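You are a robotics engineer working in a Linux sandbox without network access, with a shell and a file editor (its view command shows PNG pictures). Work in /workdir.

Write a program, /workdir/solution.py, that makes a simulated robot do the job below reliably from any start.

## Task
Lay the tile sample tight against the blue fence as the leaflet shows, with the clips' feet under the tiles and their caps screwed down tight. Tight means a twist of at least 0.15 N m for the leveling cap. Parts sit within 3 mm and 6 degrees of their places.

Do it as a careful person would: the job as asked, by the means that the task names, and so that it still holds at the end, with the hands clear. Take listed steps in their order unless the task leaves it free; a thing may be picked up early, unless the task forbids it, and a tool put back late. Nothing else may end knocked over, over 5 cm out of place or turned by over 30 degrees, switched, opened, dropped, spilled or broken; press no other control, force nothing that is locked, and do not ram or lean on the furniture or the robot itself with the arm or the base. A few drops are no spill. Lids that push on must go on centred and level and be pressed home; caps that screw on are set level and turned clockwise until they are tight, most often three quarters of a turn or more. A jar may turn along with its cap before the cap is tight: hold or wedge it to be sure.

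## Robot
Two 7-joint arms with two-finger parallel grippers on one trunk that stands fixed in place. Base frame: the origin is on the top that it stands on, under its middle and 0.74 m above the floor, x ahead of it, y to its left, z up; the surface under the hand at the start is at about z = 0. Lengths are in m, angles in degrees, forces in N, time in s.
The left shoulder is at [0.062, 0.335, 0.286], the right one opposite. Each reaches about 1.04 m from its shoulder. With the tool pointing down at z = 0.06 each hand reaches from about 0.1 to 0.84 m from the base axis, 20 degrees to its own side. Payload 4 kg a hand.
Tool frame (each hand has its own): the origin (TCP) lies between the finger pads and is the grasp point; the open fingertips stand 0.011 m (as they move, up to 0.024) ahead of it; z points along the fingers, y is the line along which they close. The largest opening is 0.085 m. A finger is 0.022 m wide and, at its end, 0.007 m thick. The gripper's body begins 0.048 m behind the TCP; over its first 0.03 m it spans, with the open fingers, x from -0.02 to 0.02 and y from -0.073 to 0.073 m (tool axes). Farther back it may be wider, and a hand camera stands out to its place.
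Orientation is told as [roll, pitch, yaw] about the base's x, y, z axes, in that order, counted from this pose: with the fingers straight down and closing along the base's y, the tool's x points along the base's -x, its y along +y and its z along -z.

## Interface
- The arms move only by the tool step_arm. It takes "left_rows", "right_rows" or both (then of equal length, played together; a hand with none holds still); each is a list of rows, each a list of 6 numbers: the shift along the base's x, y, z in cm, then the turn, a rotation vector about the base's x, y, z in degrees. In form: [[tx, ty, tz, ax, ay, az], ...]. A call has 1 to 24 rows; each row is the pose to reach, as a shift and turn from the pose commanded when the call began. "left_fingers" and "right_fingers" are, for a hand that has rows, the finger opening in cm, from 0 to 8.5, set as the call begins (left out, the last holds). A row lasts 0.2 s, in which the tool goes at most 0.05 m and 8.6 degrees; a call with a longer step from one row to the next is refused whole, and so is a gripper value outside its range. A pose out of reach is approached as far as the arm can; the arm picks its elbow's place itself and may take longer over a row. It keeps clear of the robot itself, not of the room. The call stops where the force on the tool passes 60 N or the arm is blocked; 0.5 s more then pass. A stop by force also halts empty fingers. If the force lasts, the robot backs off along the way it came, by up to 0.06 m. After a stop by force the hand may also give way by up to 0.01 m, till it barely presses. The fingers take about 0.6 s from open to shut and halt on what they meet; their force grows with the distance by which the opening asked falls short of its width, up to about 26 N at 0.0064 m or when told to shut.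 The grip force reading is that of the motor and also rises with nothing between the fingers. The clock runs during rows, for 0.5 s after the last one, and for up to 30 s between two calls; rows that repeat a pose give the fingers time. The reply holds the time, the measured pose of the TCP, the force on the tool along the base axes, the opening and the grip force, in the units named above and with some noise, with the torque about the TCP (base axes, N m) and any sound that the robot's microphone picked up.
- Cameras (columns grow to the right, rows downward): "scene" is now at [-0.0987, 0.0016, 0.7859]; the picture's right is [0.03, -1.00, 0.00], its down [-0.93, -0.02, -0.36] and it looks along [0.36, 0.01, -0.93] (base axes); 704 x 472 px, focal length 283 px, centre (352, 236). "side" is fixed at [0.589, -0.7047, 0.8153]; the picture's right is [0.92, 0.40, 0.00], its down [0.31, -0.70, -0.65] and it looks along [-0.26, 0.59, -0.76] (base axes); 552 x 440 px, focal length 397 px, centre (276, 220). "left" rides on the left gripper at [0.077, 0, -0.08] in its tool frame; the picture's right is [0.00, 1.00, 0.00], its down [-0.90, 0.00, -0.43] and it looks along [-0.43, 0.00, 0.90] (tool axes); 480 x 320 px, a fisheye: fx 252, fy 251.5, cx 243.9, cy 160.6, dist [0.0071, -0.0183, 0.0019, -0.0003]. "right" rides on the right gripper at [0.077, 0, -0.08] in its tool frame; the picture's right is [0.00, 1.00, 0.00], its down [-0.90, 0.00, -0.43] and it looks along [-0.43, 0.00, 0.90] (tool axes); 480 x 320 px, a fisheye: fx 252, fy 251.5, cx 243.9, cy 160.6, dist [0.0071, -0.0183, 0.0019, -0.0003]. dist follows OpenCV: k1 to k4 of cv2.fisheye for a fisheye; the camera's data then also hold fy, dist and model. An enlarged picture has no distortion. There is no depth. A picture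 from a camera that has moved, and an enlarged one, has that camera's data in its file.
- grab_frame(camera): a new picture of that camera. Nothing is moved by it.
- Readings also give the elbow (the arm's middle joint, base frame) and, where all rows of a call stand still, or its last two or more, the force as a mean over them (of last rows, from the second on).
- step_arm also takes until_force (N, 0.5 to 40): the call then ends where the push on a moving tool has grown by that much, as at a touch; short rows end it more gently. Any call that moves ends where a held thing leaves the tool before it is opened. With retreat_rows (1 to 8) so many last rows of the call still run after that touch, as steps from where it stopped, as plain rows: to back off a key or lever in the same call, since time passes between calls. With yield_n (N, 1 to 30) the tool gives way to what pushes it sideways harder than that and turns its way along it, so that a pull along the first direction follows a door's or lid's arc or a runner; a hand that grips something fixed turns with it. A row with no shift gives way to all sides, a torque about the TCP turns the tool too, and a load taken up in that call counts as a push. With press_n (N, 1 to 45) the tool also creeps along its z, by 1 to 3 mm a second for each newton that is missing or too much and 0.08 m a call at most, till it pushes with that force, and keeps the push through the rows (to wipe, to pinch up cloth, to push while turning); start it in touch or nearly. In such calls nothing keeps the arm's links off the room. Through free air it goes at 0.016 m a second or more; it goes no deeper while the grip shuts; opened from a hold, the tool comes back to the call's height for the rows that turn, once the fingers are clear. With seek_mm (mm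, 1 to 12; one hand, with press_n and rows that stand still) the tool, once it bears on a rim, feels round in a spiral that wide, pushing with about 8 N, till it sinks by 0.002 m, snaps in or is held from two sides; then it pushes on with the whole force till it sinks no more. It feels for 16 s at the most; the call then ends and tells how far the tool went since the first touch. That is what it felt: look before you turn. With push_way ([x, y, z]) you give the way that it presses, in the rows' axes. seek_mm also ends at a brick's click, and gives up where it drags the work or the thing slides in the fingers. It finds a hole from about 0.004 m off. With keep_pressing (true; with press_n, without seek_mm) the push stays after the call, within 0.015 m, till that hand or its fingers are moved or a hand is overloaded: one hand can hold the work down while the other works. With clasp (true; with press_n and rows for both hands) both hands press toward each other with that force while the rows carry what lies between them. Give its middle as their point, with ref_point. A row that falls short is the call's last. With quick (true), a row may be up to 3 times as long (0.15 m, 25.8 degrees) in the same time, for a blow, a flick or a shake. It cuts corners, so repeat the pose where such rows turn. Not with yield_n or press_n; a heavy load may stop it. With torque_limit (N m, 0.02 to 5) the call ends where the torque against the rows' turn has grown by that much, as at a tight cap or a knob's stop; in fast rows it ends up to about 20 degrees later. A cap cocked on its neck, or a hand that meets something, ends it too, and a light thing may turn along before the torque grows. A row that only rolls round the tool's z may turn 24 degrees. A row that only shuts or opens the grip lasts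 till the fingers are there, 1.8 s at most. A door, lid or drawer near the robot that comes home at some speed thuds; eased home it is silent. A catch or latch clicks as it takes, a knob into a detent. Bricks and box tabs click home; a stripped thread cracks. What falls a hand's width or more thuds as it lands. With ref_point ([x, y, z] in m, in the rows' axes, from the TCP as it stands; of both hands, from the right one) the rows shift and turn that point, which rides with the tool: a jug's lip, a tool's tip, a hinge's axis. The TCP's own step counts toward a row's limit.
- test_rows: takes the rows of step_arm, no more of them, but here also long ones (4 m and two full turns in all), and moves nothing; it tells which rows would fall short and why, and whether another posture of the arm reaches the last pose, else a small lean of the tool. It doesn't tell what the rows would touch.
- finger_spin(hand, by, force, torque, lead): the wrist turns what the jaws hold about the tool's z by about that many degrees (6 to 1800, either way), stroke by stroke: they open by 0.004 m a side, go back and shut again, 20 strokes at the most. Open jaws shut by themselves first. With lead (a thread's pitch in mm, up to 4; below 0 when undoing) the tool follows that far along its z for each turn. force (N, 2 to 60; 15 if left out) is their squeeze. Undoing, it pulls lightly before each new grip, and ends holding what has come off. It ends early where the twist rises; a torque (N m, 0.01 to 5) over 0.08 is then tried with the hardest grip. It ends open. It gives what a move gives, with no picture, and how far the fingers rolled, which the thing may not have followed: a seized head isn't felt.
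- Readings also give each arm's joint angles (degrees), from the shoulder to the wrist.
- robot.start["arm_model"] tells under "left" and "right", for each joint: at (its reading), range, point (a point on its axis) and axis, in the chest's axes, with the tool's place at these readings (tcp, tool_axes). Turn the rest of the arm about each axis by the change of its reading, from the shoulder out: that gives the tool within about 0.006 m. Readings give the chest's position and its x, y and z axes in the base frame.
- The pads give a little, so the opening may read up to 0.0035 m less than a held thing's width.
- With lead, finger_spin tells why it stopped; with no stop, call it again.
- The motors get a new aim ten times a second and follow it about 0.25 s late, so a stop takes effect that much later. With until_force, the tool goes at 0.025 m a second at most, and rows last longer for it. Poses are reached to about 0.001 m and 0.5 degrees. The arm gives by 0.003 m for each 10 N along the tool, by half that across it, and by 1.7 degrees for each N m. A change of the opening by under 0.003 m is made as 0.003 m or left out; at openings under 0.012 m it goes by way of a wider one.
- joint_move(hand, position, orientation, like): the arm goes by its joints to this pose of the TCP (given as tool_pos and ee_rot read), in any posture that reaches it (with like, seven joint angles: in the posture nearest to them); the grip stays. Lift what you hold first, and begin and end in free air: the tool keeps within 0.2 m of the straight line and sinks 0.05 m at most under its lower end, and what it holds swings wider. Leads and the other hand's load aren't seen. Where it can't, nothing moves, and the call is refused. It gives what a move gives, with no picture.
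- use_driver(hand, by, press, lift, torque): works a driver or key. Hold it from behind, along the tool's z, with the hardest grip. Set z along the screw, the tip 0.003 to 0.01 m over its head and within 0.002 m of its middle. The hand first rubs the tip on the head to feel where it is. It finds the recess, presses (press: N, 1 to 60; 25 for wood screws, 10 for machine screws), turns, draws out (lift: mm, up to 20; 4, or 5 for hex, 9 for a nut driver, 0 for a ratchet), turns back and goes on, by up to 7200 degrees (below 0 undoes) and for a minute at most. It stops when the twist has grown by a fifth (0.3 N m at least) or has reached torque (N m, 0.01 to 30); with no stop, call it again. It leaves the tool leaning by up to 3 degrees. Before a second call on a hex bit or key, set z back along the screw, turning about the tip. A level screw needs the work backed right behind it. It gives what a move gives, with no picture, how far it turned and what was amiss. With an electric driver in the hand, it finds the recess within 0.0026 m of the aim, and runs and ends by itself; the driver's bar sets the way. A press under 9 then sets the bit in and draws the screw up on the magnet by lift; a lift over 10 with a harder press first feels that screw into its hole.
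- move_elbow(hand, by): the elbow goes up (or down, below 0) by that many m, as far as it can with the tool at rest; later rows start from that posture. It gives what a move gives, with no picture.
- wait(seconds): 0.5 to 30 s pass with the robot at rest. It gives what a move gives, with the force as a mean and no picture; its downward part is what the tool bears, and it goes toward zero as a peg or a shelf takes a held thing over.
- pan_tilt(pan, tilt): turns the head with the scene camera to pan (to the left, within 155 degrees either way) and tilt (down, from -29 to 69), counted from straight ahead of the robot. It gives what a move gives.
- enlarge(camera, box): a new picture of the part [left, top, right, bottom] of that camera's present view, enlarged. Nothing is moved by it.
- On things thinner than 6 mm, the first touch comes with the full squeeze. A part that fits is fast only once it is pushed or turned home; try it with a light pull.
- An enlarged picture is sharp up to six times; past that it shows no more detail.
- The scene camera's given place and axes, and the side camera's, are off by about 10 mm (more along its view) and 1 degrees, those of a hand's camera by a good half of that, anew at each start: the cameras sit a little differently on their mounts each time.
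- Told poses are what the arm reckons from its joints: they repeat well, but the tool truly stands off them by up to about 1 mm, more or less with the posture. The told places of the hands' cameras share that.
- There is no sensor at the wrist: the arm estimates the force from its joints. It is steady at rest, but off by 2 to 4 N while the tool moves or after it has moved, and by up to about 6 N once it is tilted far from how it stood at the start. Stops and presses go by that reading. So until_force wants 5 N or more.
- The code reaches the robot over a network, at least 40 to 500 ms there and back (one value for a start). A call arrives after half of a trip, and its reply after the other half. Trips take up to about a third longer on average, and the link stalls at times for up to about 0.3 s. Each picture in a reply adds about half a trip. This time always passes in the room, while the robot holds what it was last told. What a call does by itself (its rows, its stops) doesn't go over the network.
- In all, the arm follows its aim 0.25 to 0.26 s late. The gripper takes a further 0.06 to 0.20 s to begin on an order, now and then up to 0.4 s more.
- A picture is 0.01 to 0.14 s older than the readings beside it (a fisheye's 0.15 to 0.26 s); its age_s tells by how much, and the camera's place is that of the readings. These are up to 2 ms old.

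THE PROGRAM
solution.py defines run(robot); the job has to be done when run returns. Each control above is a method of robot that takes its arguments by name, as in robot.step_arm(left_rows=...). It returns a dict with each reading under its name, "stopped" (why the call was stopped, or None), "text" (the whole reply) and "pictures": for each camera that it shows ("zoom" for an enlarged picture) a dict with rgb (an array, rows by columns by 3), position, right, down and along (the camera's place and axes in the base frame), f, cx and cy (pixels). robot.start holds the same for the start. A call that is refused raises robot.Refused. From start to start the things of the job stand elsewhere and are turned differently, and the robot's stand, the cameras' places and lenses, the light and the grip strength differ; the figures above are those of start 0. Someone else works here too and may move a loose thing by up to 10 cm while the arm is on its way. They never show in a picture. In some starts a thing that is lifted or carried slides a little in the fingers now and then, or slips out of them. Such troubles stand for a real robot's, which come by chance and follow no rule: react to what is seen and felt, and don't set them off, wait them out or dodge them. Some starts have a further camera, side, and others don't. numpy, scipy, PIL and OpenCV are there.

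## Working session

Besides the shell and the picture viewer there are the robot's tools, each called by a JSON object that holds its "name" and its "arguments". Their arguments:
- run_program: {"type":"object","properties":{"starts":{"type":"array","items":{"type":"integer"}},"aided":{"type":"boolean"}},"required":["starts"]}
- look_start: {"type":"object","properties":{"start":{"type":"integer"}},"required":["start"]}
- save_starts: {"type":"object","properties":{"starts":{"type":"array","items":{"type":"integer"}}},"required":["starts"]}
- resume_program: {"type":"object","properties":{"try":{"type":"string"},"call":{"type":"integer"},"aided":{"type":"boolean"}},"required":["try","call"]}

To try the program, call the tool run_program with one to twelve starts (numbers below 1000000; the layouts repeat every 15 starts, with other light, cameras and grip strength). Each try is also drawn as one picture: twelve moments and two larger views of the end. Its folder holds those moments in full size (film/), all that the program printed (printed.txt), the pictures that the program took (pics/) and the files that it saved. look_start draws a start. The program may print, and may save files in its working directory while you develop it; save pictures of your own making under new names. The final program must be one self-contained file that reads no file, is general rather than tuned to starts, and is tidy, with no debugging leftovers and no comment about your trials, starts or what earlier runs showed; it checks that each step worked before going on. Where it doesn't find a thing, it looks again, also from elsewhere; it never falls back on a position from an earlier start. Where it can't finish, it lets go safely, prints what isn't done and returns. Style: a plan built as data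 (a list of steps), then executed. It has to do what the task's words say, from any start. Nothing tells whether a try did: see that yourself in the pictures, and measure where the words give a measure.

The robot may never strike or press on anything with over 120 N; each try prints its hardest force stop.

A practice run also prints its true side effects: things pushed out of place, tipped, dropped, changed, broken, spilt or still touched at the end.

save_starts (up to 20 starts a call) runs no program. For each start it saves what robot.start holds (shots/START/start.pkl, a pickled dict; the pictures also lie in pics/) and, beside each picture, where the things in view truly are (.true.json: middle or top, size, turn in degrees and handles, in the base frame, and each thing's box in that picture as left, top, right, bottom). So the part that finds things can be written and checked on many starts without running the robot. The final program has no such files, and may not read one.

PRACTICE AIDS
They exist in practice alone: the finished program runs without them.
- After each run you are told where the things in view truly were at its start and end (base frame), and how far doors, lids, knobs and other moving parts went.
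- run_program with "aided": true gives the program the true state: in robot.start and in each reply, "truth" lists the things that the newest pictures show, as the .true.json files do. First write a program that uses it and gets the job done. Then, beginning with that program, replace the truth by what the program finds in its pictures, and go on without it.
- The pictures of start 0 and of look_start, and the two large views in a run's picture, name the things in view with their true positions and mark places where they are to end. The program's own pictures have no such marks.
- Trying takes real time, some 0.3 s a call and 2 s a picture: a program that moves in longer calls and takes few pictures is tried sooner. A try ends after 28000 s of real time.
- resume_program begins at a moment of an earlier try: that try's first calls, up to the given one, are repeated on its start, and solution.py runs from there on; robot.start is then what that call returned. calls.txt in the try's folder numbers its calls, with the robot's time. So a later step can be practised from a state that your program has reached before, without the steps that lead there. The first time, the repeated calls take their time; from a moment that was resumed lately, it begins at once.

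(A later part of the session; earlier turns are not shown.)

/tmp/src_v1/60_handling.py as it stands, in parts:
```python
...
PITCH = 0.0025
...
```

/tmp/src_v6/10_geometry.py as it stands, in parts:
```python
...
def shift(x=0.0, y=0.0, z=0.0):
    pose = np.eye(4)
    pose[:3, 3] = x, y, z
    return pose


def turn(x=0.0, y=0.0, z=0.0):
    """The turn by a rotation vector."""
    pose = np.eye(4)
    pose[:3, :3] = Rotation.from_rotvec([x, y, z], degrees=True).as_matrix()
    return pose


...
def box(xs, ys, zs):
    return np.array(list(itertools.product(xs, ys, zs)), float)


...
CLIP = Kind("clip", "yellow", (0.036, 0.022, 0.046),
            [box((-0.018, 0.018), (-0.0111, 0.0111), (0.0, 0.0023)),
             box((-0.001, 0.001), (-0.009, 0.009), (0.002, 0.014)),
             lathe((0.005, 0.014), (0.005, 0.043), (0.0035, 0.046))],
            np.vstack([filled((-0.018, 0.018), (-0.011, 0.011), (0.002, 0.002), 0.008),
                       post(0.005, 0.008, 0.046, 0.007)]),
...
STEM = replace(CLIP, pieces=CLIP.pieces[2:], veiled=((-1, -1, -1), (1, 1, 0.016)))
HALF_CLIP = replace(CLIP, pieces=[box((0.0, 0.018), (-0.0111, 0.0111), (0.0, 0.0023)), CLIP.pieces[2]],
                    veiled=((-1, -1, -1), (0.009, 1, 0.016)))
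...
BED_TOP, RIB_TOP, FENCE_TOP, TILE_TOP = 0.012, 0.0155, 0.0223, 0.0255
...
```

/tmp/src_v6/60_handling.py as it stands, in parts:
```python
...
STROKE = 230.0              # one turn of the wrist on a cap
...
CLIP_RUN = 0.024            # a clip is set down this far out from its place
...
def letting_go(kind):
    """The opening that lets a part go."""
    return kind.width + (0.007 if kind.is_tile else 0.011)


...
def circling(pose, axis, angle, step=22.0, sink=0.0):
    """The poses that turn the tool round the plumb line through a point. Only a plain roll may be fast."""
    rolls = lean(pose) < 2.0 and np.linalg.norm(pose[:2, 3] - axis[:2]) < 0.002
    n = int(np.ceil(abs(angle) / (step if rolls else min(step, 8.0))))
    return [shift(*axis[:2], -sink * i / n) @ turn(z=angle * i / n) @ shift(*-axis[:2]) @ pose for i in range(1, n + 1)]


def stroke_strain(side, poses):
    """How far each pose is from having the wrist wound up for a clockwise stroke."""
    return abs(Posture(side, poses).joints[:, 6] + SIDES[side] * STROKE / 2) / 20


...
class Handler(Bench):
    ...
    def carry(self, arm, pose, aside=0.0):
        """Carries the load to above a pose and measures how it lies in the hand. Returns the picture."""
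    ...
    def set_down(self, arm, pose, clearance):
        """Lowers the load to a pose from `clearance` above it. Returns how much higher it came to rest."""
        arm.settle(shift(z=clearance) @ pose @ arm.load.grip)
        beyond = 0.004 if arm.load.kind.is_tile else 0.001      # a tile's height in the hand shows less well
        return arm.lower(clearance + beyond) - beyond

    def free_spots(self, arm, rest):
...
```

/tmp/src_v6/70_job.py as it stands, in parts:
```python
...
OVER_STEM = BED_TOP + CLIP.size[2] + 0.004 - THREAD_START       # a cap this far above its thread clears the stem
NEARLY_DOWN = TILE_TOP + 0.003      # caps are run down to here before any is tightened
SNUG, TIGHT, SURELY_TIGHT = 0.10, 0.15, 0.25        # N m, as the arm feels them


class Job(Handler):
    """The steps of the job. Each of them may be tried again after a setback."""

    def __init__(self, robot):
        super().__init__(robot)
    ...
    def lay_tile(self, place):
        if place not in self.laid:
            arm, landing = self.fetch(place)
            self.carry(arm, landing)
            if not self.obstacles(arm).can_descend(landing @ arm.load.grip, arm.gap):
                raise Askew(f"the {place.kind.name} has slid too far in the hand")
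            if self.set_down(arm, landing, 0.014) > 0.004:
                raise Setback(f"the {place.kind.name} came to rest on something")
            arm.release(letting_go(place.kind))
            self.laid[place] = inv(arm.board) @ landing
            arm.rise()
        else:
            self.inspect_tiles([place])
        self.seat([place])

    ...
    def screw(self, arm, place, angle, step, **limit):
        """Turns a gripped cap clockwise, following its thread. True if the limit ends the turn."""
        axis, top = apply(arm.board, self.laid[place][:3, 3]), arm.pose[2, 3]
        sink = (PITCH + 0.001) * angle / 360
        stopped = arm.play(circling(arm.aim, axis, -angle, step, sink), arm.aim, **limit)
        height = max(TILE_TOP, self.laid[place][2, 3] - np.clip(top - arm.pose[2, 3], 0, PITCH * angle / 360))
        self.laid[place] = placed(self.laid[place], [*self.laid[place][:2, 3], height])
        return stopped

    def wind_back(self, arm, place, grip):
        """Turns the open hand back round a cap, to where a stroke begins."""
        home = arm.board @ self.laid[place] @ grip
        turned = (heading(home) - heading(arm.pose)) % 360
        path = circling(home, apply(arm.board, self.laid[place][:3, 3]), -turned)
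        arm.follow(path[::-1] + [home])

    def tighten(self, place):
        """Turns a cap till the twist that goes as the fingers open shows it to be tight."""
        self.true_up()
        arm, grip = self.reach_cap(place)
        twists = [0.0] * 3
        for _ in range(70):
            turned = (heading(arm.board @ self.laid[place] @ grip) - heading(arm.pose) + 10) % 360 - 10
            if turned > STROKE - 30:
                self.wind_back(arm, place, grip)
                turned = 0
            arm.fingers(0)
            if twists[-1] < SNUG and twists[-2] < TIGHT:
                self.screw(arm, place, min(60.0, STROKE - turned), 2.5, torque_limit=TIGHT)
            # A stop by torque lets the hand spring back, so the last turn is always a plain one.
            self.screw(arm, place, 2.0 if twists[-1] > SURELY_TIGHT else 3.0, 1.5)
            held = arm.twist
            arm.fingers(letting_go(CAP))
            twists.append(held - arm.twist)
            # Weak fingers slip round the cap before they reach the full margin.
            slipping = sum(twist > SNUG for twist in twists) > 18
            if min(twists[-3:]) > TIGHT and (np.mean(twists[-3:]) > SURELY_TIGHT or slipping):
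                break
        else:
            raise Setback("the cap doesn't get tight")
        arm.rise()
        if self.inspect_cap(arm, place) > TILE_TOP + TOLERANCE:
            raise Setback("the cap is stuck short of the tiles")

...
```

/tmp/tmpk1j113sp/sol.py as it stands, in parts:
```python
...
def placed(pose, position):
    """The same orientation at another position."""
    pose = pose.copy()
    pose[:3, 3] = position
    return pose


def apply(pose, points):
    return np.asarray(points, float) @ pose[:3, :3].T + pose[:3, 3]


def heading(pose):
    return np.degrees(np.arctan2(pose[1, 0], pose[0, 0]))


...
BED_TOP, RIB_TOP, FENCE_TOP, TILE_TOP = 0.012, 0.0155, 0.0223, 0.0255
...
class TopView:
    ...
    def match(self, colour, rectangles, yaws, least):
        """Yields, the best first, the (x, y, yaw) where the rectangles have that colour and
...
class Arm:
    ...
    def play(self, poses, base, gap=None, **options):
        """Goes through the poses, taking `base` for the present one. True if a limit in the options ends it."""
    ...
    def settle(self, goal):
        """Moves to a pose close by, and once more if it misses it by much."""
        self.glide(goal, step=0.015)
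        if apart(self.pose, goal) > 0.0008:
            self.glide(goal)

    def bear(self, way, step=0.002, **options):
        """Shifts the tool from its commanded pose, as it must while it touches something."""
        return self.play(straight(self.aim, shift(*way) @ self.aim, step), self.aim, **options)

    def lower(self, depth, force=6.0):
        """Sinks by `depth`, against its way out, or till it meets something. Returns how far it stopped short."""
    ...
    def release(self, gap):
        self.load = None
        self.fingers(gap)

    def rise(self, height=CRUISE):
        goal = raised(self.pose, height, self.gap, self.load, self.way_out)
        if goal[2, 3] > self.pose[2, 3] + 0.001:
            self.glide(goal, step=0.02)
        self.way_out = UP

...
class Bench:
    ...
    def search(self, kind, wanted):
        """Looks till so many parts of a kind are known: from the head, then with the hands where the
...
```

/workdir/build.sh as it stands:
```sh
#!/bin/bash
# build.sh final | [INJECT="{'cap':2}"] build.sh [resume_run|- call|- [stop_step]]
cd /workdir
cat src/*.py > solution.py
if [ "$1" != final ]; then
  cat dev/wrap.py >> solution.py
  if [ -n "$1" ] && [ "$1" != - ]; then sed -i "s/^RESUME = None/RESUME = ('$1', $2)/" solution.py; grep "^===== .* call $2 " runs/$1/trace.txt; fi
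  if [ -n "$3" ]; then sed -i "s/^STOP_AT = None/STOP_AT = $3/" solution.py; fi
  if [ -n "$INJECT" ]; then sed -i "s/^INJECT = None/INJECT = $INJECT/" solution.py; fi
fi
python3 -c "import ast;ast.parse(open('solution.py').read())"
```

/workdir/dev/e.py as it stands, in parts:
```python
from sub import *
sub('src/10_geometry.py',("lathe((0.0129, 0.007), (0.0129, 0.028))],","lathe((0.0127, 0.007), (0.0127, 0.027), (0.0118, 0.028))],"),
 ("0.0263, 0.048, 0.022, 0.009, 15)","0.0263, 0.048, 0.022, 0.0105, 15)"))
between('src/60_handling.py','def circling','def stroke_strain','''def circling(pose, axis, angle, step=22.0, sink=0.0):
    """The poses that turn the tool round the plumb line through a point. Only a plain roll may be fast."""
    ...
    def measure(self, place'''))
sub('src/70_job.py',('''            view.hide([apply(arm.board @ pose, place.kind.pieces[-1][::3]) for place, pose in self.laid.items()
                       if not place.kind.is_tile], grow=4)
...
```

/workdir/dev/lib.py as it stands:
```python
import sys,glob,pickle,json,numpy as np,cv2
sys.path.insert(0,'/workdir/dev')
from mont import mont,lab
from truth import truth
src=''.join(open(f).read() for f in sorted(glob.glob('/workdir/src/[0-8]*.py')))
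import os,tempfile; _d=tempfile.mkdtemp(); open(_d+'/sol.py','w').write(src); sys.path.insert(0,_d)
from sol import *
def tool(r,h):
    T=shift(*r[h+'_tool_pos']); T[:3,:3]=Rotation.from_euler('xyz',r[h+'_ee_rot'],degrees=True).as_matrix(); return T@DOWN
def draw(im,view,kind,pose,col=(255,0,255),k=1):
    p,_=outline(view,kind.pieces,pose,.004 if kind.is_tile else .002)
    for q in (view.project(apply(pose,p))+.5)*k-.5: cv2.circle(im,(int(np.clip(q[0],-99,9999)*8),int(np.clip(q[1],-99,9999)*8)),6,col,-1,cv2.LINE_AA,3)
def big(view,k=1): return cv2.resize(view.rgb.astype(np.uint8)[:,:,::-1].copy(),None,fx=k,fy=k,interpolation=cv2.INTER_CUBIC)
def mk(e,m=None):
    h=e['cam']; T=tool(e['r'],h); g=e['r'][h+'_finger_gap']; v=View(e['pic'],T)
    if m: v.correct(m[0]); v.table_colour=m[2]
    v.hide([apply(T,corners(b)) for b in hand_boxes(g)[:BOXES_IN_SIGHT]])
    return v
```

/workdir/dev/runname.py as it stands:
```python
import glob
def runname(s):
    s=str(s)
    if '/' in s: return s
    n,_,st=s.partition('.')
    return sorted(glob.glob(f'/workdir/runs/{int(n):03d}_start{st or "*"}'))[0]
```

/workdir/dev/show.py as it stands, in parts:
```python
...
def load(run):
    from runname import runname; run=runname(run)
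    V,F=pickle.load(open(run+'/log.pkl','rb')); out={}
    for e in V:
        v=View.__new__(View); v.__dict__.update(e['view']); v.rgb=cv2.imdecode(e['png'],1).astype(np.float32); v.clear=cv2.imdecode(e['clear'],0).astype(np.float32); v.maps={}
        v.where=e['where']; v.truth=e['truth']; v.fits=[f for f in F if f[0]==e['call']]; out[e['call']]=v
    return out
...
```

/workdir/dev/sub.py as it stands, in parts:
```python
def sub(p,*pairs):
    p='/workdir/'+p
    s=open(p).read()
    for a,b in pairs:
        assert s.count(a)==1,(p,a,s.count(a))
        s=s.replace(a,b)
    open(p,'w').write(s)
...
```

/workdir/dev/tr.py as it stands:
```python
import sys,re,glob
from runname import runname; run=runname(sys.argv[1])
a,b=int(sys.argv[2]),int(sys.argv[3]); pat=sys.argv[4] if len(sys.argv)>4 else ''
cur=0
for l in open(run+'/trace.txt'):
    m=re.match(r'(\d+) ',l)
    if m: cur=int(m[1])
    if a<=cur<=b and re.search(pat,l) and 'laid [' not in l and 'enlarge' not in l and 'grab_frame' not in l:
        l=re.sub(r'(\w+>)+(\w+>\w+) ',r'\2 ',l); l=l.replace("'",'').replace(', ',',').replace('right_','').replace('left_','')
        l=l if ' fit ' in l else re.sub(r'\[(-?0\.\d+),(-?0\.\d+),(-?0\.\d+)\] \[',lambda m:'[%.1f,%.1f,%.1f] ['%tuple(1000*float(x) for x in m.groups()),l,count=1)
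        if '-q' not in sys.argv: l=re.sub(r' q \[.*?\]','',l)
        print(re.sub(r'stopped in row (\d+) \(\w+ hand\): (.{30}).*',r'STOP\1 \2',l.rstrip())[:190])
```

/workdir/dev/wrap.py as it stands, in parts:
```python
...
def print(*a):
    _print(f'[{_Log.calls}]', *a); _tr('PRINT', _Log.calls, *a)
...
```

View /workdir/v/a.png

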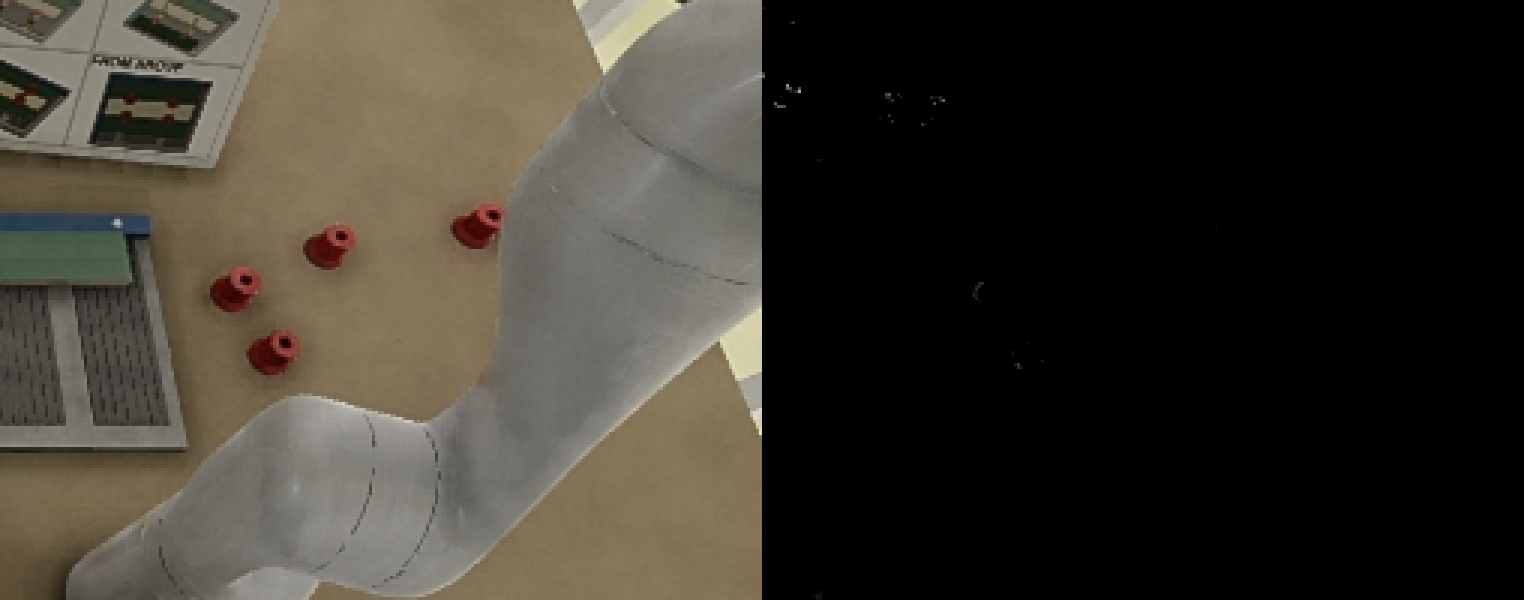

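```bash
cd /workdir; python3 - <<'E'
import sys; sys.path.insert(0,'dev')
from sub import *
sub('src/10_geometry.py',
('[box((-0.018, 0.018), (-0.0111, 0.0111), (0.0, 0.0023)),\n','[box((-0.0178, 0.0178), (-0.0109, 0.0109), (0.0, 0.0023)),\n'),
('box((0.0, 0.018), (-0.0111, 0.0111), (0.0, 0.0023))','box((0.0, 0.0178), (-0.0109, 0.0109), (0.0, 0.0023))'))
sub('src/60_handling.py',
('''        arm.settle(shift(z=clearance) @ pose @ arm.load.grip)
        beyond = 0.004 if arm.load.kind.is_tile else 0.001      # a tile's height in the hand shows less well
        return arm.lower(clearance + beyond) - beyond
''','''        goal = pose @ arm.load.grip
        arm.settle(shift(z=clearance) @ goal)
        beyond = 0.004 if arm.load.kind.is_tile else 0.001      # a tile's height in the hand shows less well
        return arm.lower(arm.pose[2, 3] - goal[2, 3] + beyond) - beyond
'''))
sub('src/70_job.py',
('''        self.carry(arm, landing)
        for offset, yaw in ((0, 0), (0.0009, 0), (-0.0009, 0), (0.0018, 0), (-0.0018, 0), (0, 3), (0, -3)):
            pose = shift(*arm.board[:3, 1] * offset) @ landing @ turn(z=yaw)
            if self.set_down(arm, pose, 0.007 if offset or yaw else 0.016) < (RIB_TOP - BED_TOP) / 2:
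                arm.bear([0, 0, 0.0005])
                arm.release(letting_go(CLIP))       # so that it stands flat
                self.laid[place] = shift(CLIP_RUN) @ place.pose
                return arm
            arm.bear([0, 0, 0.004], 0.004)
        raise''','''        for tries in CHANNEL_SEARCH:
            self.carry(arm, landing)
            for offset, yaw in tries:
                pose = shift(*arm.board[:3, 1] * offset) @ landing @ turn(z=yaw)
                if self.set_down(arm, pose, 0.007 if offset or yaw else 0.016) < 0.4 * (RIB_TOP - BED_TOP):
                    arm.bear([0, 0, 0.0005])
                    arm.release(letting_go(CLIP))       # so that it stands flat
                    self.laid[place] = shift(CLIP_RUN) @ place.pose
                    return arm
                arm.bear([0, 0, 0.004], 0.004)
            arm.rise()
        raise'''),
('''SNUG, TIGHT, SURELY_TIGHT = 0.10, 0.15, 0.25        # N m, as the arm feels them
''','''SNUG, TIGHT, SURELY_TIGHT = 0.10, 0.15, 0.25        # N m, as the arm feels them

# The shifts across its channel and the turns with which a clip is tried, with a new look at it before each round.
CHANNEL_SEARCH = [[(0, 0), (0.0008, 0), (-0.0008, 0)],
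                  [(0, 0), (0.0006, 0), (-0.0006, 0), (0.0014, 0), (-0.0014, 0)],
                  [(0, 0), *itertools.product((0, 0.001, -0.001), (2, -2)), (0.002, 0), (-0.002, 0)]]
'''))
E
./build.sh final; python3 dev/bias.py 39.30 39.31 39.34 35.20 35.21 35.23 35.25 35.26 40.47 40.48 40.37 40.39 40.42 | grep -A2 -E "', (2|5)," | grep -v "^--"
```

```text
('as_view', 2, 0) 48 px 0.61
     plain agree [0.18 0.23 0.45 0.81] z [-0.9  0.   5.9] xy [2.  3.5] yaw [-34.5   0.9  58.9]
     sharp agree [0.16 0.23 0.46 0.94] z [-1.6  0.   3.5] xy [1.6 3. ] yaw [-32.2   0.8  58.5]
('carry', 2, 0) 58 px 0.26
     plain agree [0.84 0.86 0.91 0.95] z [-0.8 -0.2  0.6] xy [0.8 1.8] yaw [-0.9 -0.1  0.8]
     sharp agree [0.84 0.88 0.9  0.95] z [-0.9 -0.2  0.6] xy [0.9 1.7] yaw [-0.7 -0.1  0.7]
('carry', 2, 1) 58 px 0.27
     plain agree [0.86 0.89 0.93 0.98] z [-1.5 -0.   1.1] xy [0.9 1.9] yaw [-0.8 -0.1  0.8]
     sharp agree [0.86 0.88 0.92 0.98] z [-1.7 -0.7  0.5] xy [1.1 1.8] yaw [-0.7 -0.   0.7]
('inspect_clip', 5, 0) 53 px 0.32
     plain agree [0.44 0.84 0.88 0.91] z [-0.  0.  0.] xy [0.9 2. ] yaw [-1.4 -0.2  0.7]
     sharp agree [0.54 0.91 0.98 1.  ] z [-0.  0.  0.] xy [1. 2.] yaw [-0.9 -0.1  0.5]
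('look', 2, 0) 290 px 0.78
     plain agree [0.27 0.58 0.71 0.83] z [0. 0. 0.] xy [1.1 2.6] yaw [-3.5 -0.1  3.4]
     sharp agree [0.23 0.83 0.93 0.96] z [0. 0. 0.] xy [1.  2.4] yaw [-2.   0.   2.1]
('overview', 2, 0) 147 px 2.75
     plain agree [0.6  0.63 0.79 0.88] z [0. 0. 0.] xy [1.5 3. ] yaw [-26.1  -0.1  34.3]
     sharp agree [0.54 0.6  0.84 0.92] z [0. 0. 0.] xy [1.3 3.5] yaw [-27.9   0.3  36.9]
('take', 2, 0) 58 px 0.31
     plain agree [0.56 0.82 0.92 0.97] z [0. 0. 0.] xy [0.9 1.9] yaw [-1.  -0.1  1.6]
     sharp agree [0.63 0.89 0.98 0.99] z [0. 0. 0.] xy [0.9 1.8] yaw [-0.7  0.   0.6]
```

```bash
cd /workdir; grep -l -i "crack" runs/0[2-4]*/trace.txt; grep -h -o -i -E "\['[^']*(thud|click|crack|sound)[^']*'\]" runs/040*/trace.txt | sort | uniq -c; python3 dev/tr.py 40.39 545 583 | cut -c1-170; python3 dev/tr.py 40.39 809 842 | cut -c1-170
```

```text
    fit cap agree 0.97 sight 0.36 moved [0.0,0.3,-0.1] [-0.0,-0.0,-0.0] err [0.2,-0.1,0.0] yaw -31.3 tilt 0.3/0
    fit cap agree 0.97 sight 0.34 moved [0.2,0.2,-0.4] [-0.0,-1.3,-0.0] err [0.4,-0.1,-0.3] yaw -31.3 tilt 1.5/0
    fit clip agree 0.85 sight 1.00 moved [-0.3,0.3,0.0] [0.0,0.0,-0.0] err [-0.1,0.0,-0.0] yaw -0.6 tilt 0.0/0
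546 817s R glide>follow 3  [284.5,112.7,107.0] [-0.2,0.1,-0.1] F [-0.1,-1.3,1.0] Tz 0.08 g 0.0269
547 818s R glide>follow 2  [284.0,113.0,96.3] [-0.2,0.1,-0.1] F [-0.1,-1.2,-0.5] Tz -0.01 g 0.0269
548 820s R lower>bear 7 {until_force: 6.0} [284.3,113.4,69.1] [-0.2,0.1,-0.1] F [0.4,-1.4,1.6] Tz -0.05 g 0.0269
549 824s R start_cap>screw 11  [283.8,113.9,67.9] [0.2,0.0,129.4] F [-1.1,-4.6,3.9] Tz -0.06 g 0.0269
550 825s R start_cap>fingers 1 {fingers: 3.73} [283.8,114.0,68.1] [0.2,0.1,129.1] F [-0.2,-1.8,-0.9] Tz -0.06 g 0.0376
551 826s R glide>follow 3  [283.6,113.5,93.0] [0.2,0.1,129.6] F [-0.3,-0.2,-0.6] Tz -0.01 g 0.0376
552 828s R route>mend_posture 0 {hand: right,by: 0.2} [284.0,113.8,93.2] [0.2,0.0,129.6] F [0.6,-0.7,-0.4] Tz -0.02 g 0.0376
554 834s R travel>follow 24 {fingers: 3.73} [284.3,112.9,94.5] [0.1,-0.1,-66.0] F [-0.7,-0.8,0.0] Tz -0.09 g 0.0376
555 836s R travel>follow 10 {fingers: 3.73} [284.2,113.0,94.3] [0.0,0.1,-5.2] F [-0.2,-2.0,-0.7] Tz -0.06 g 0.0376
    fit cap agree 0.90 sight 1.00 moved [-0.0,0.1,-0.6] [0.0,0.0,0.0] err [-0.1,0.1,0.2] yaw 19.8 tilt 0.0/0
557 838s R glide>follow 2  [283.7,112.7,89.5] [0.0,0.1,-5.2] F [-0.7,0.1,-0.8] Tz 0.06 g 0.0376
558 839s R lower>bear 6 {until_force: 6.0} [283.9,113.1,67.3] [0.0,0.1,-5.2] F [0.6,-1.9,-0.4] Tz 0.13 g 0.0376
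559 841s R put_on_cap>fingers 1 {fingers: 0} [283.9,113.1,67.3] [0.0,0.1,-4.7] F [0.5,-1.4,0.5] Tz 0.09 g 0.0269
560 844s R put_on_cap>screw 11 {torque_limit: 0.35} [284.1,113.1,66.2] [-0.1,0.0,124.8] F [-0.8,-2.8,0.2] Tz -0.04 g 0.0269
561 845s R put_on_cap>fingers 1 {fingers: 3.73} [283.8,113.1,65.0] [-0.1,0.0,124.8] F [-0.8,-2.6,-0.3] Tz 0.01 g 0.0376
562 849s R wind_back>follow 13  [283.9,112.8,66.2] [0.1,-0.3,-5.1] F [-0.1,-1.8,0.2] Tz -0.18 g 0.0376
563 850s R put_on_cap>fingers 1 {fingers: 0} [283.7,112.8,66.2] [0.1,-0.3,-5.1] F [-0.4,-1.6,0.2] Tz -0.18 g 0.0256
564 854s R put_on_cap>screw 11 {torque_limit: 0.35} [284.0,112.9,65.5] [0.1,-0.3,-145.5] F [0.0,-1.0,0.2] Tz -0.15 g 0.0256 STOP7 the torque grew by the amount 
565 855s R put_on_cap>fingers 1 {fingers: 3.73} [284.1,112.8,65.4] [0.1,-0.3,-145.0] F [1.0,-1.6,-0.2] Tz -0.1 g 0.0376
566 858s R wind_back>follow 9  [283.9,112.8,65.4] [0.1,0.0,-5.0] F [0.2,-2.1,-1.1] Tz 0.03 g 0.0376
567 859s R put_on_cap>fingers 1 {fingers: 0} [283.7,112.9,65.3] [0.1,0.0,-5.0] F [-0.2,-1.9,-1.1] Tz 0.04 g 0.0259
568 862s R put_on_cap>screw 11 {torque_limit: 0.35} [284.4,113.1,64.6] [0.2,-0.1,124.6] F [-0.7,-2.5,0.8] Tz 0.08 g 0.0259
569 864s R put_on_cap>fingers 1 {fingers: 3.73} [284.4,112.9,63.2] [0.2,0.0,124.7] F [-0.1,-1.6,-0.5] Tz 0.03 g 0.0368
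570 868s R wind_back>follow 13  [284.2,113.4,64.8] [0.0,-0.2,-5.1] F [0.3,-1.5,-0.2] Tz 0.01 g 0.0368
571 868s R put_on_cap>fingers 1 {fingers: 0} [284.0,113.5,64.7] [0.0,-0.1,-5.2] F [0.4,-1.4,0.0] Tz 0.01 g 0.0264
572 872s R put_on_cap>screw 11 {torque_limit: 0.35} [283.7,113.1,63.7] [-0.1,-0.4,124.7] F [-0.7,-1.7,1.7] Tz 0.05 g 0.0264
573 873s R put_on_cap>fingers 1 {fingers: 3.73} [283.7,112.8,62.4] [-0.1,-0.3,124.7] F [0.0,-1.4,0.6] Tz -0.02 g 0.0371
574 877s R wind_back>follow 13  [284.3,113.0,63.7] [0.2,0.1,-4.8] F [0.2,-1.2,-0.6] Tz 0.1 g 0.0371
575 878s R put_on_cap>fingers 1 {fingers: 0} [284.1,113.3,64.6] [0.2,0.1,-5.3] F [0.6,-1.2,-0.9] Tz -0.05 g 0.0269
576 882s R put_on_cap>screw 11 {torque_limit: 0.35} [284.1,114.1,63.6] [0.0,0.2,124.6] F [-2.2,-2.4,0.8] Tz 0.06 g 0.0269
577 884s R put_on_cap>fingers 1 {fingers: 3.73} [284.3,114.4,63.8] [0.1,0.2,124.5] F [-0.7,0.3,-2.1] Tz 0.16 g 0.0381
578 888s R wind_back>follow 13  [283.4,111.8,60.5] [-0.1,-0.2,-4.6] F [0.8,-2.1,-0.2] Tz 0.01 g 0.0376
579 889s R put_on_cap>fingers 1 {fingers: 0} [283.5,112.0,61.4] [-0.1,-0.2,-4.7] F [0.1,-2.1,-0.5] Tz 0.0 g 0.0256
580 892s R put_on_cap>screw 11 {torque_limit: 0.35} [283.7,112.3,61.1] [-0.2,-0.1,179.5] F [-2.5,-0.3,0.2] Tz -0.5 g 0.0259 STOP10 the torque grew by the amount 
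581 893s R put_on_cap>fingers 1 {fingers: 3.73} [284.8,112.3,61.1] [-0.2,-0.1,-179.5] F [-0.8,-2.3,-1.4] Tz 0.01 g 0.0381
582 894s R glide>follow 3  [284.7,111.8,94.2] [-0.3,-0.1,-178.9] F [0.6,-1.4,-0.1] Tz 0.04 g 0.0381
    fit cap agree 0.98 sight 1.00 moved [-1.0,-0.9,-3.0] [0.0,0.0,0.0] err [-0.1,0.2,0.3] yaw -7.2 tilt 0.0/0
===== step 13 put on cap 4 and run it down call 583 t 894 real 910
    fit cap agree 0.93 sight 1.00 moved [-1.2,-0.6,-1.1] [0.0,0.0,0.0] err [0.2,-0.6,-0.6] yaw -89.2 tilt 0.0/0
===== step 16 screw cap 3 tight call 809 t 1256 real 1437
810 1258s R route>mend_posture 0 {hand: right,by: 0.2} [336.6,-12.6,95.0] [-0.1,0.2,-121.4] F [0.6,-0.9,-1.8] Tz 0.02 g 0.0376
812 1261s R travel>follow 10 {fingers: 7.0} [280.1,50.2,149.9] [0.0,0.2,180.0] F [0.5,-0.9,-1.7] Tz 0.04 g 0.0707
    fit green tile agree 1.00 sight 0.86 moved [-0.2,-0.3,0.0] [0.0,0.0,0.0] err [0.2,-0.1,0.5] yaw -0.1 tilt 0.0/0
    fit green tile agree 1.00 sight 0.86 moved [-0.6,-0.5,0.0] [0.0,0.0,-0.3] err [-0.5,0.6,0.5] yaw -0.5 tilt 0.0/0
    fit cream tile agree 1.00 sight 0.68 moved [-0.6,-0.5,0.0] [0.0,0.0,-0.1] err [0.2,0.4,0.5] yaw -0.5 tilt 0.0/0
    fit green tile agree 1.00 sight 0.86 moved [-0.7,-0.2,0.0] [0.0,0.0,-0.1] err [0.8,-0.6,0.5] yaw -0.1 tilt 0.0/0
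    fit green tile agree 0.98 sight 0.86 moved [-0.7,-0.3,0.0] [0.0,0.0,-0.3] err [0.1,0.3,0.5] yaw -0.4 tilt 0.0/0
815 1265s R travel>follow 17 {fingers: 2.0} [362.0,-92.4,54.7] [0.0,-0.3,90.0] F [-0.4,-0.8,1.6] Tz -0.01 g 0.0203
816 1266s R lower>bear 4 {until_force: 6.0} [362.2,-91.9,41.6] [0.0,-0.3,90.1] F [0.7,-1.1,-0.3] Tz -0.01 g 0.0203
817 1268s R shove>bear 7 {until_force: 38} [362.4,-84.9,42.2] [0.5,1.2,89.7] F [2.1,-23.7,5.0] Tz 0.39 g 0.02
818 1270s R shove>bear 4  [362.2,-89.4,42.0] [0.1,-0.1,89.9] F [0.8,-0.8,-1.0] Tz -0.05 g 0.0203
819 1271s R glide>follow 4  [362.0,-90.0,95.9] [0.1,-0.2,89.9] F [-0.5,-0.1,-2.0] Tz 0.02 g 0.0203
821 1274s R travel>follow 14 {fingers: 7.0} [280.6,50.6,149.7] [0.1,0.2,179.9] F [0.6,-0.9,-0.4] Tz 0.06 g 0.0707
    fit green tile agree 1.00 sight 0.86 moved [0.1,0.1,0.0] [0.0,0.0,0.1] err [0.3,-1.0,0.5] yaw -0.0 tilt 0.0/0
    fit green tile agree 1.00 sight 0.86 moved [0.3,-0.1,0.0] [0.0,0.0,-0.0] err [-0.2,-0.2,0.5] yaw -0.2 tilt 0.0/0
    fit cream tile agree 1.00 sight 0.68 moved [0.1,-0.3,0.0] [0.0,0.0,-0.0] err [0.3,0.1,0.5] yaw -0.5 tilt 0.0/0
    fit green tile agree 1.00 sight 0.86 moved [0.2,-0.0,0.0] [0.0,0.0,0.0] err [1.0,-0.6,0.5] yaw -0.1 tilt 0.0/0
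    fit green tile agree 1.00 sight 0.86 moved [0.1,-0.1,0.0] [0.0,0.0,0.0] err [0.3,0.2,0.5] yaw -0.4 tilt 0.0/0
824 1280s R travel>follow 24 {fingers: 3.73} [283.1,109.7,96.4] [-0.1,-0.2,-12.0] F [0.5,-1.1,-0.1] Tz 0.03 g 0.0376
825 1281s R travel>follow 2 {fingers: 3.73} [282.6,112.6,94.5] [0.0,-0.2,-5.3] F [-0.6,-1.9,-0.4] Tz 0.05 g 0.0376
    fit cap agree 1.00 sight 1.00 moved [0.6,0.2,-0.5] [0.0,0.0,0.0] err [-0.4,0.5,-0.2] yaw -6.2 tilt 0.0/0
827 1282s R glide>follow 2  [283.9,112.5,81.1] [0.0,-0.2,-5.3] F [0.6,-0.3,-0.4] Tz 0.1 g 0.0376
828 1284s R lower>bear 6 {until_force: 6.0} [283.4,112.8,58.9] [-0.1,-0.2,-5.3] F [0.0,-1.5,-0.2] Tz 0.13 g 0.0376
829 1285s R tighten>fingers 1 {fingers: 0} [283.4,112.4,59.2] [-0.1,-0.2,-5.3] F [-1.4,-2.0,-1.0] Tz 0.16 g 0.0259
830 1286s R tighten>screw 24 {torque_limit: 0.15} [283.5,112.4,59.2] [-0.1,-0.3,-5.9] F [-0.3,-1.7,0.6] Tz -0.11 g 0.0259 STOP2 the torque grew by the amount 
831 1287s R tighten>screw 2  [283.5,112.4,59.1] [-0.1,-0.3,-7.7] F [1.3,-2.0,0.5] Tz 0.69 g 0.0259
832 1288s R tighten>fingers 1 {fingers: 3.73} [283.4,112.4,59.1] [-0.1,-0.3,-8.3] F [1.3,-0.6,-0.1] Tz 0.05 g 0.0381
833 1289s R tighten>fingers 1 {fingers: 0} [283.5,112.4,59.2] [-0.1,-0.3,-8.3] F [1.5,0.0,0.0] Tz 0.08 g 0.0259
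834 1290s R tighten>screw 2  [283.4,112.3,59.2] [-0.1,-0.4,-9.5] F [1.6,-1.9,1.2] Tz 0.56 g 0.0259
835 1291s R tighten>fingers 1 {fingers: 3.73} [283.4,112.3,59.1] [-0.1,-0.4,-10.6] F [0.8,-0.9,0.4] Tz 0.0 g 0.0381
836 1293s R tighten>fingers 1 {fingers: 0} [283.5,112.3,59.2] [-0.1,-0.4,-10.6] F [0.4,0.0,0.0] Tz -0.04 g 0.0259
837 1294s R tighten>screw 2  [283.4,112.3,59.2] [0.0,-0.4,-11.7] F [1.5,-0.6,-0.1] Tz 0.46 g 0.0259
838 1295s R tighten>fingers 1 {fingers: 3.73} [283.5,112.3,59.2] [0.0,-0.4,-12.7] F [-0.2,-1.6,-0.5] Tz 0.04 g 0.0371
839 1296s R glide>follow 3  [283.5,112.5,95.1] [0.0,-0.4,-12.7] F [0.3,-1.4,-0.1] Tz 0.04 g 0.0371
PRINT 839 twists [0.64,0.56,0.42]
    fit cap agree 0.99 sight 1.00 moved [-0.2,0.0,-0.9] [0.0,0.0,0.0] err [0.4,0.5,-0.4] yaw -1.2 tilt 0.0/0
===== step 17 screw cap 4 tight call 840 t 1296 real 1489
841 1298s R route>mend_posture 0 {hand: right,by: 0.2} [283.8,112.5,94.3] [0.0,-0.4,-12.3] F [-0.6,-1.4,-0.8] Tz 0.11 g 0.0371
```

```bash
cd /workdir; python3 - <<'E'
import sys; sys.path.insert(0,'dev')
from sub import *
sub('src/70_job.py',
('NEARLY_DOWN = TILE_TOP + 0.003 ','NEARLY_DOWN = TILE_TOP + 0.002 '),
('''        axis, top = apply(arm.board, self.laid[place][:3, 3]), arm.pose[2, 3]
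        sink = (PITCH + 0.001) * angle / 360
        stopped = arm.play(circling(arm.aim, axis, -angle, step, sink), arm.aim, **limit)
        height = max(TILE_TOP, self.laid[place][2, 3] - np.clip(top - arm.pose[2, 3], 0, PITCH * angle / 360))
        self.laid[place] = placed(self.laid[place], [*self.laid[place][:2, 3], height])
        return stopped
''','''        axis, before = apply(arm.board, self.laid[place][:3, 3]), arm.pose
        sink = (PITCH + 0.001) * angle / 360
        stopped = arm.play(circling(arm.aim, axis, -angle, step, sink), arm.aim, **limit)
        if before[2, 3] - arm.pose[2, 3] > 0.0003:      # the thread has taken
            height = max(TILE_TOP, self.laid[place][2, 3] - PITCH * turned(before, arm.pose) / 360)
            self.laid[place] = placed(self.laid[place], [*self.laid[place][:2, 3], height])
        return stopped
'''),
('''        turned = (heading(home) - heading(arm.pose)) % 360
        path = circling(home, apply(arm.board, self.laid[place][:3, 3]), -turned)
''','''        path = circling(home, apply(arm.board, self.laid[place][:3, 3]), -turned(home, arm.pose))
'''),
('''            turned = (heading(arm.board @ self.laid[place] @ grip) - heading(arm.pose) + 10) % 360 - 10
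            if turned > STROKE - 30:
                self.wind_back(arm, place, grip)
                turned = 0
''','''            rest = STROKE - turned(arm.board @ self.laid[place] @ grip, arm.pose)
            if rest < 30:
                self.wind_back(arm, place, grip)
                rest = STROKE
'''),
('min(60.0, STROKE - turned)','min(60.0, rest)'))
sub('src/60_handling.py',
('''def stroke_strain(side, poses):''','''def turned(start, pose):
    """How far a pose has turned clockwise from another; it may also have sprung back a little."""
    return (heading(start) - heading(pose) + 10) % 360 - 10


def stroke_strain(side, poses):'''))
E
grep -n "turned" src/*.py | grep -v '"""'; for r in 040_start47 040_start48 040_start37 040_start39 040_start42; do python3 - $r <<'E'
import sys,re
L=[l for l in open('runs/'+sys.argv[1]+'/trace.txt') if re.match(r'\d+ \d+s',l)]
out=[]
for a,b in zip(L,L[1:]):
    if 'put_on_cap>_screwlog' in b or 'put_on_cap>screw' in b or 'start_cap>screw' in b:
        z=lambda l: float(re.search(r'\[-?0\.\d+, -?0\.\d+, (0\.\d+)\]',l)[1])*1000
        out.append(('|' if 'start_cap' in b else '')+'%.1f'%(z(a)-z(b))+('s' if 'stopped' in b else ''))
print(' '.join(out))
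E
done
```

```text
src/60_handling.py:137:def turned(start, pose):
src/70_job.py:239:            height = max(TILE_TOP, self.laid[place][2, 3] - PITCH * turned(before, arm.pose) / 360)
src/70_job.py:246:        path = circling(home, apply(arm.board, self.laid[place][:3, 3]), -turned(home, arm.pose))
src/70_job.py:255:            rest = STROKE - turned(arm.board @ self.laid[place] @ grip, arm.pose)
|1.6 1.8 1.2 1.7 1.2 |1.8 1.8 1.8 1.9 |1.3 1.6 1.5 1.7 1.8 |1.6 |0.2 1.7 1.7 1.4
|1.8 2.1 1.7 1.8 |2.1 1.9 1.8 1.8 |2.0 1.9 1.6 1.7 1.4 |1.9 1.6 1.4 1.7
|1.8 1.4 2.0 1.7 1.6 |1.4 1.2 1.4 1.5 |1.5 1.6 1.5 1.5 |1.4 |0.1 1.7 1.7 1.6
|1.9 1.9 1.6 1.9 |1.5 1.2 1.4 1.3 1.2 |1.2 1.1 0.7s 0.7 1.0 1.0 0.3s |1.2 1.2 1.6 1.2 1.5
|1.9 1.6 1.8 1.7 |2.0 1.4 1.3 1.4 1.5 |1.9 1.4 1.8 1.8 1.9 |1.3 |0.4 1.8 1.5 1.6
```

```bash
cd /workdir; ./build.sh final; timeout 500 python3 dev/fake.py "[0,2]" | tail -5; ./build.sh
```

```text
   impossible row ['park', 'withdraw', 'rise', 'glide', 'follow'] right [ 11.   2.   0.  99.  -0.  80. 169.]
FAIL lay green tile 1 of the first row TypeError("J.shove() got an unexpected keyword argument 'force'")
0 12 Rgr | sim 110 calls 49 jm 1 cpu 1
FAIL lay green tile 1 of the first row TypeError("J.shove() got an unexpected keyword argument 'force'")
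2 12 Lgr | sim 113 calls 54 jm 0 cpu 3
Traceback (most recent call last):
  File "/workdir/dev/fake.py", line 75, in <module>
    f=getattr(J,st.action.__name__); f(j,*[st.place]*(st.place is not None))
                                     ~^^^^^^^^^^^^^^^^^^^^^^^^^^^^^^^^^^^^^^
  File "/tmp/tmptmxzhaa3/sol.py", line 2095, in lay_tile
    self.seat([place])
    ~~~~~~~~~^^^^^^^^^
  File "/tmp/tmptmxzhaa3/sol.py", line 2141, in seat
    self.push(tile, axis, FIRM + 0.003 * attempt if clamped else GENTLE)
    ~~~~~~~~~^^^^^^^^^^^^^^^^^^^^^^^^^^^^^^^^^^^^^^^^^^^^^^^^^^^^^^^^^^^
  File "/tmp/tmptmxzhaa3/sol.py", line 2109, in push
    self.shove(arm, pose, gap, way, distance, overshoot, force=22 if overshoot < FIRM else 38)
    ~~~~~~~~~~^^^^^^^^^^^^^^^^^^^^^^^^^^^^^^^^^^^^^^^^^^^^^^^^^^^^^^^^^^^^^^^^^^^^^^^^^^^^^^^^
TypeError: J.shove() got an unexpected keyword argument 'force'
Traceback (most recent call last):
  File "/workdir/dev/fake.py", line 75, in <module>
    f=getattr(J,st.action.__name__); f(j,*[st.place]*(st.place is not None))
                                     ~^^^^^^^^^^^^^^^^^^^^^^^^^^^^^^^^^^^^^^
  File "/tmp/tmptmxzhaa3/sol.py", line 2095, in lay_tile
    self.seat([place])
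    ~~~~~~~~~^^^^^^^^^
  File "/tmp/tmptmxzhaa3/sol.py", line 2141, in seat
    self.push(tile, axis, FIRM + 0.003 * attempt if clamped else GENTLE)
    ~~~~~~~~~^^^^^^^^^^^^^^^^^^^^^^^^^^^^^^^^^^^^^^^^^^^^^^^^^^^^^^^^^^^
  File "/tmp/tmptmxzhaa3/sol.py", line 2109, in push
    self.shove(arm, pose, gap, way, distance, overshoot, force=22 if overshoot < FIRM else 38)
    ~~~~~~~~~~^^^^^^^^^^^^^^^^^^^^^^^^^^^^^^^^^^^^^^^^^^^^^^^^^^^^^^^^^^^^^^^^^^^^^^^^^^^^^^^^
TypeError: J.shove() got an unexpected keyword argument 'force'
```

```bash
cd /workdir; grep -n "def shove" dev/fake.py; sed -i 's/def shove(\(.*\)):/def shove(\1,**_):/' dev/fake.py; grep -n "def shove" dev/fake.py;  ./build.sh final; timeout 500 python3 dev/fake.py "[0,2]" 2>&1 | tail -5; ./build.sh
```

```text
55:    def shove(s,arm,pose,gap,way,d,*a):
55:    def shove(s,arm,pose,gap,way,d,*a,**_):
   impossible row ['park', 'withdraw', 'rise', 'glide', 'follow'] right [ 11.   2.   0.  99.  -0.  80. 169.]
0 0 Rgr Rgr Rcl Rcl Lcr Lcl Lcl Lgr Lgr24 Rca Rca Rca Lca | sim 753 calls 397 jm 1 cpu 19
2 0 Lgr Lgr Lcl Lcl Lcr Lcl24 Rcl Lgr [lpush24,0.126] Lgr [lpush12,0.042] Lca Lca Lca Lca12 | sim 801 calls 410 jm 0 cpu 26
```

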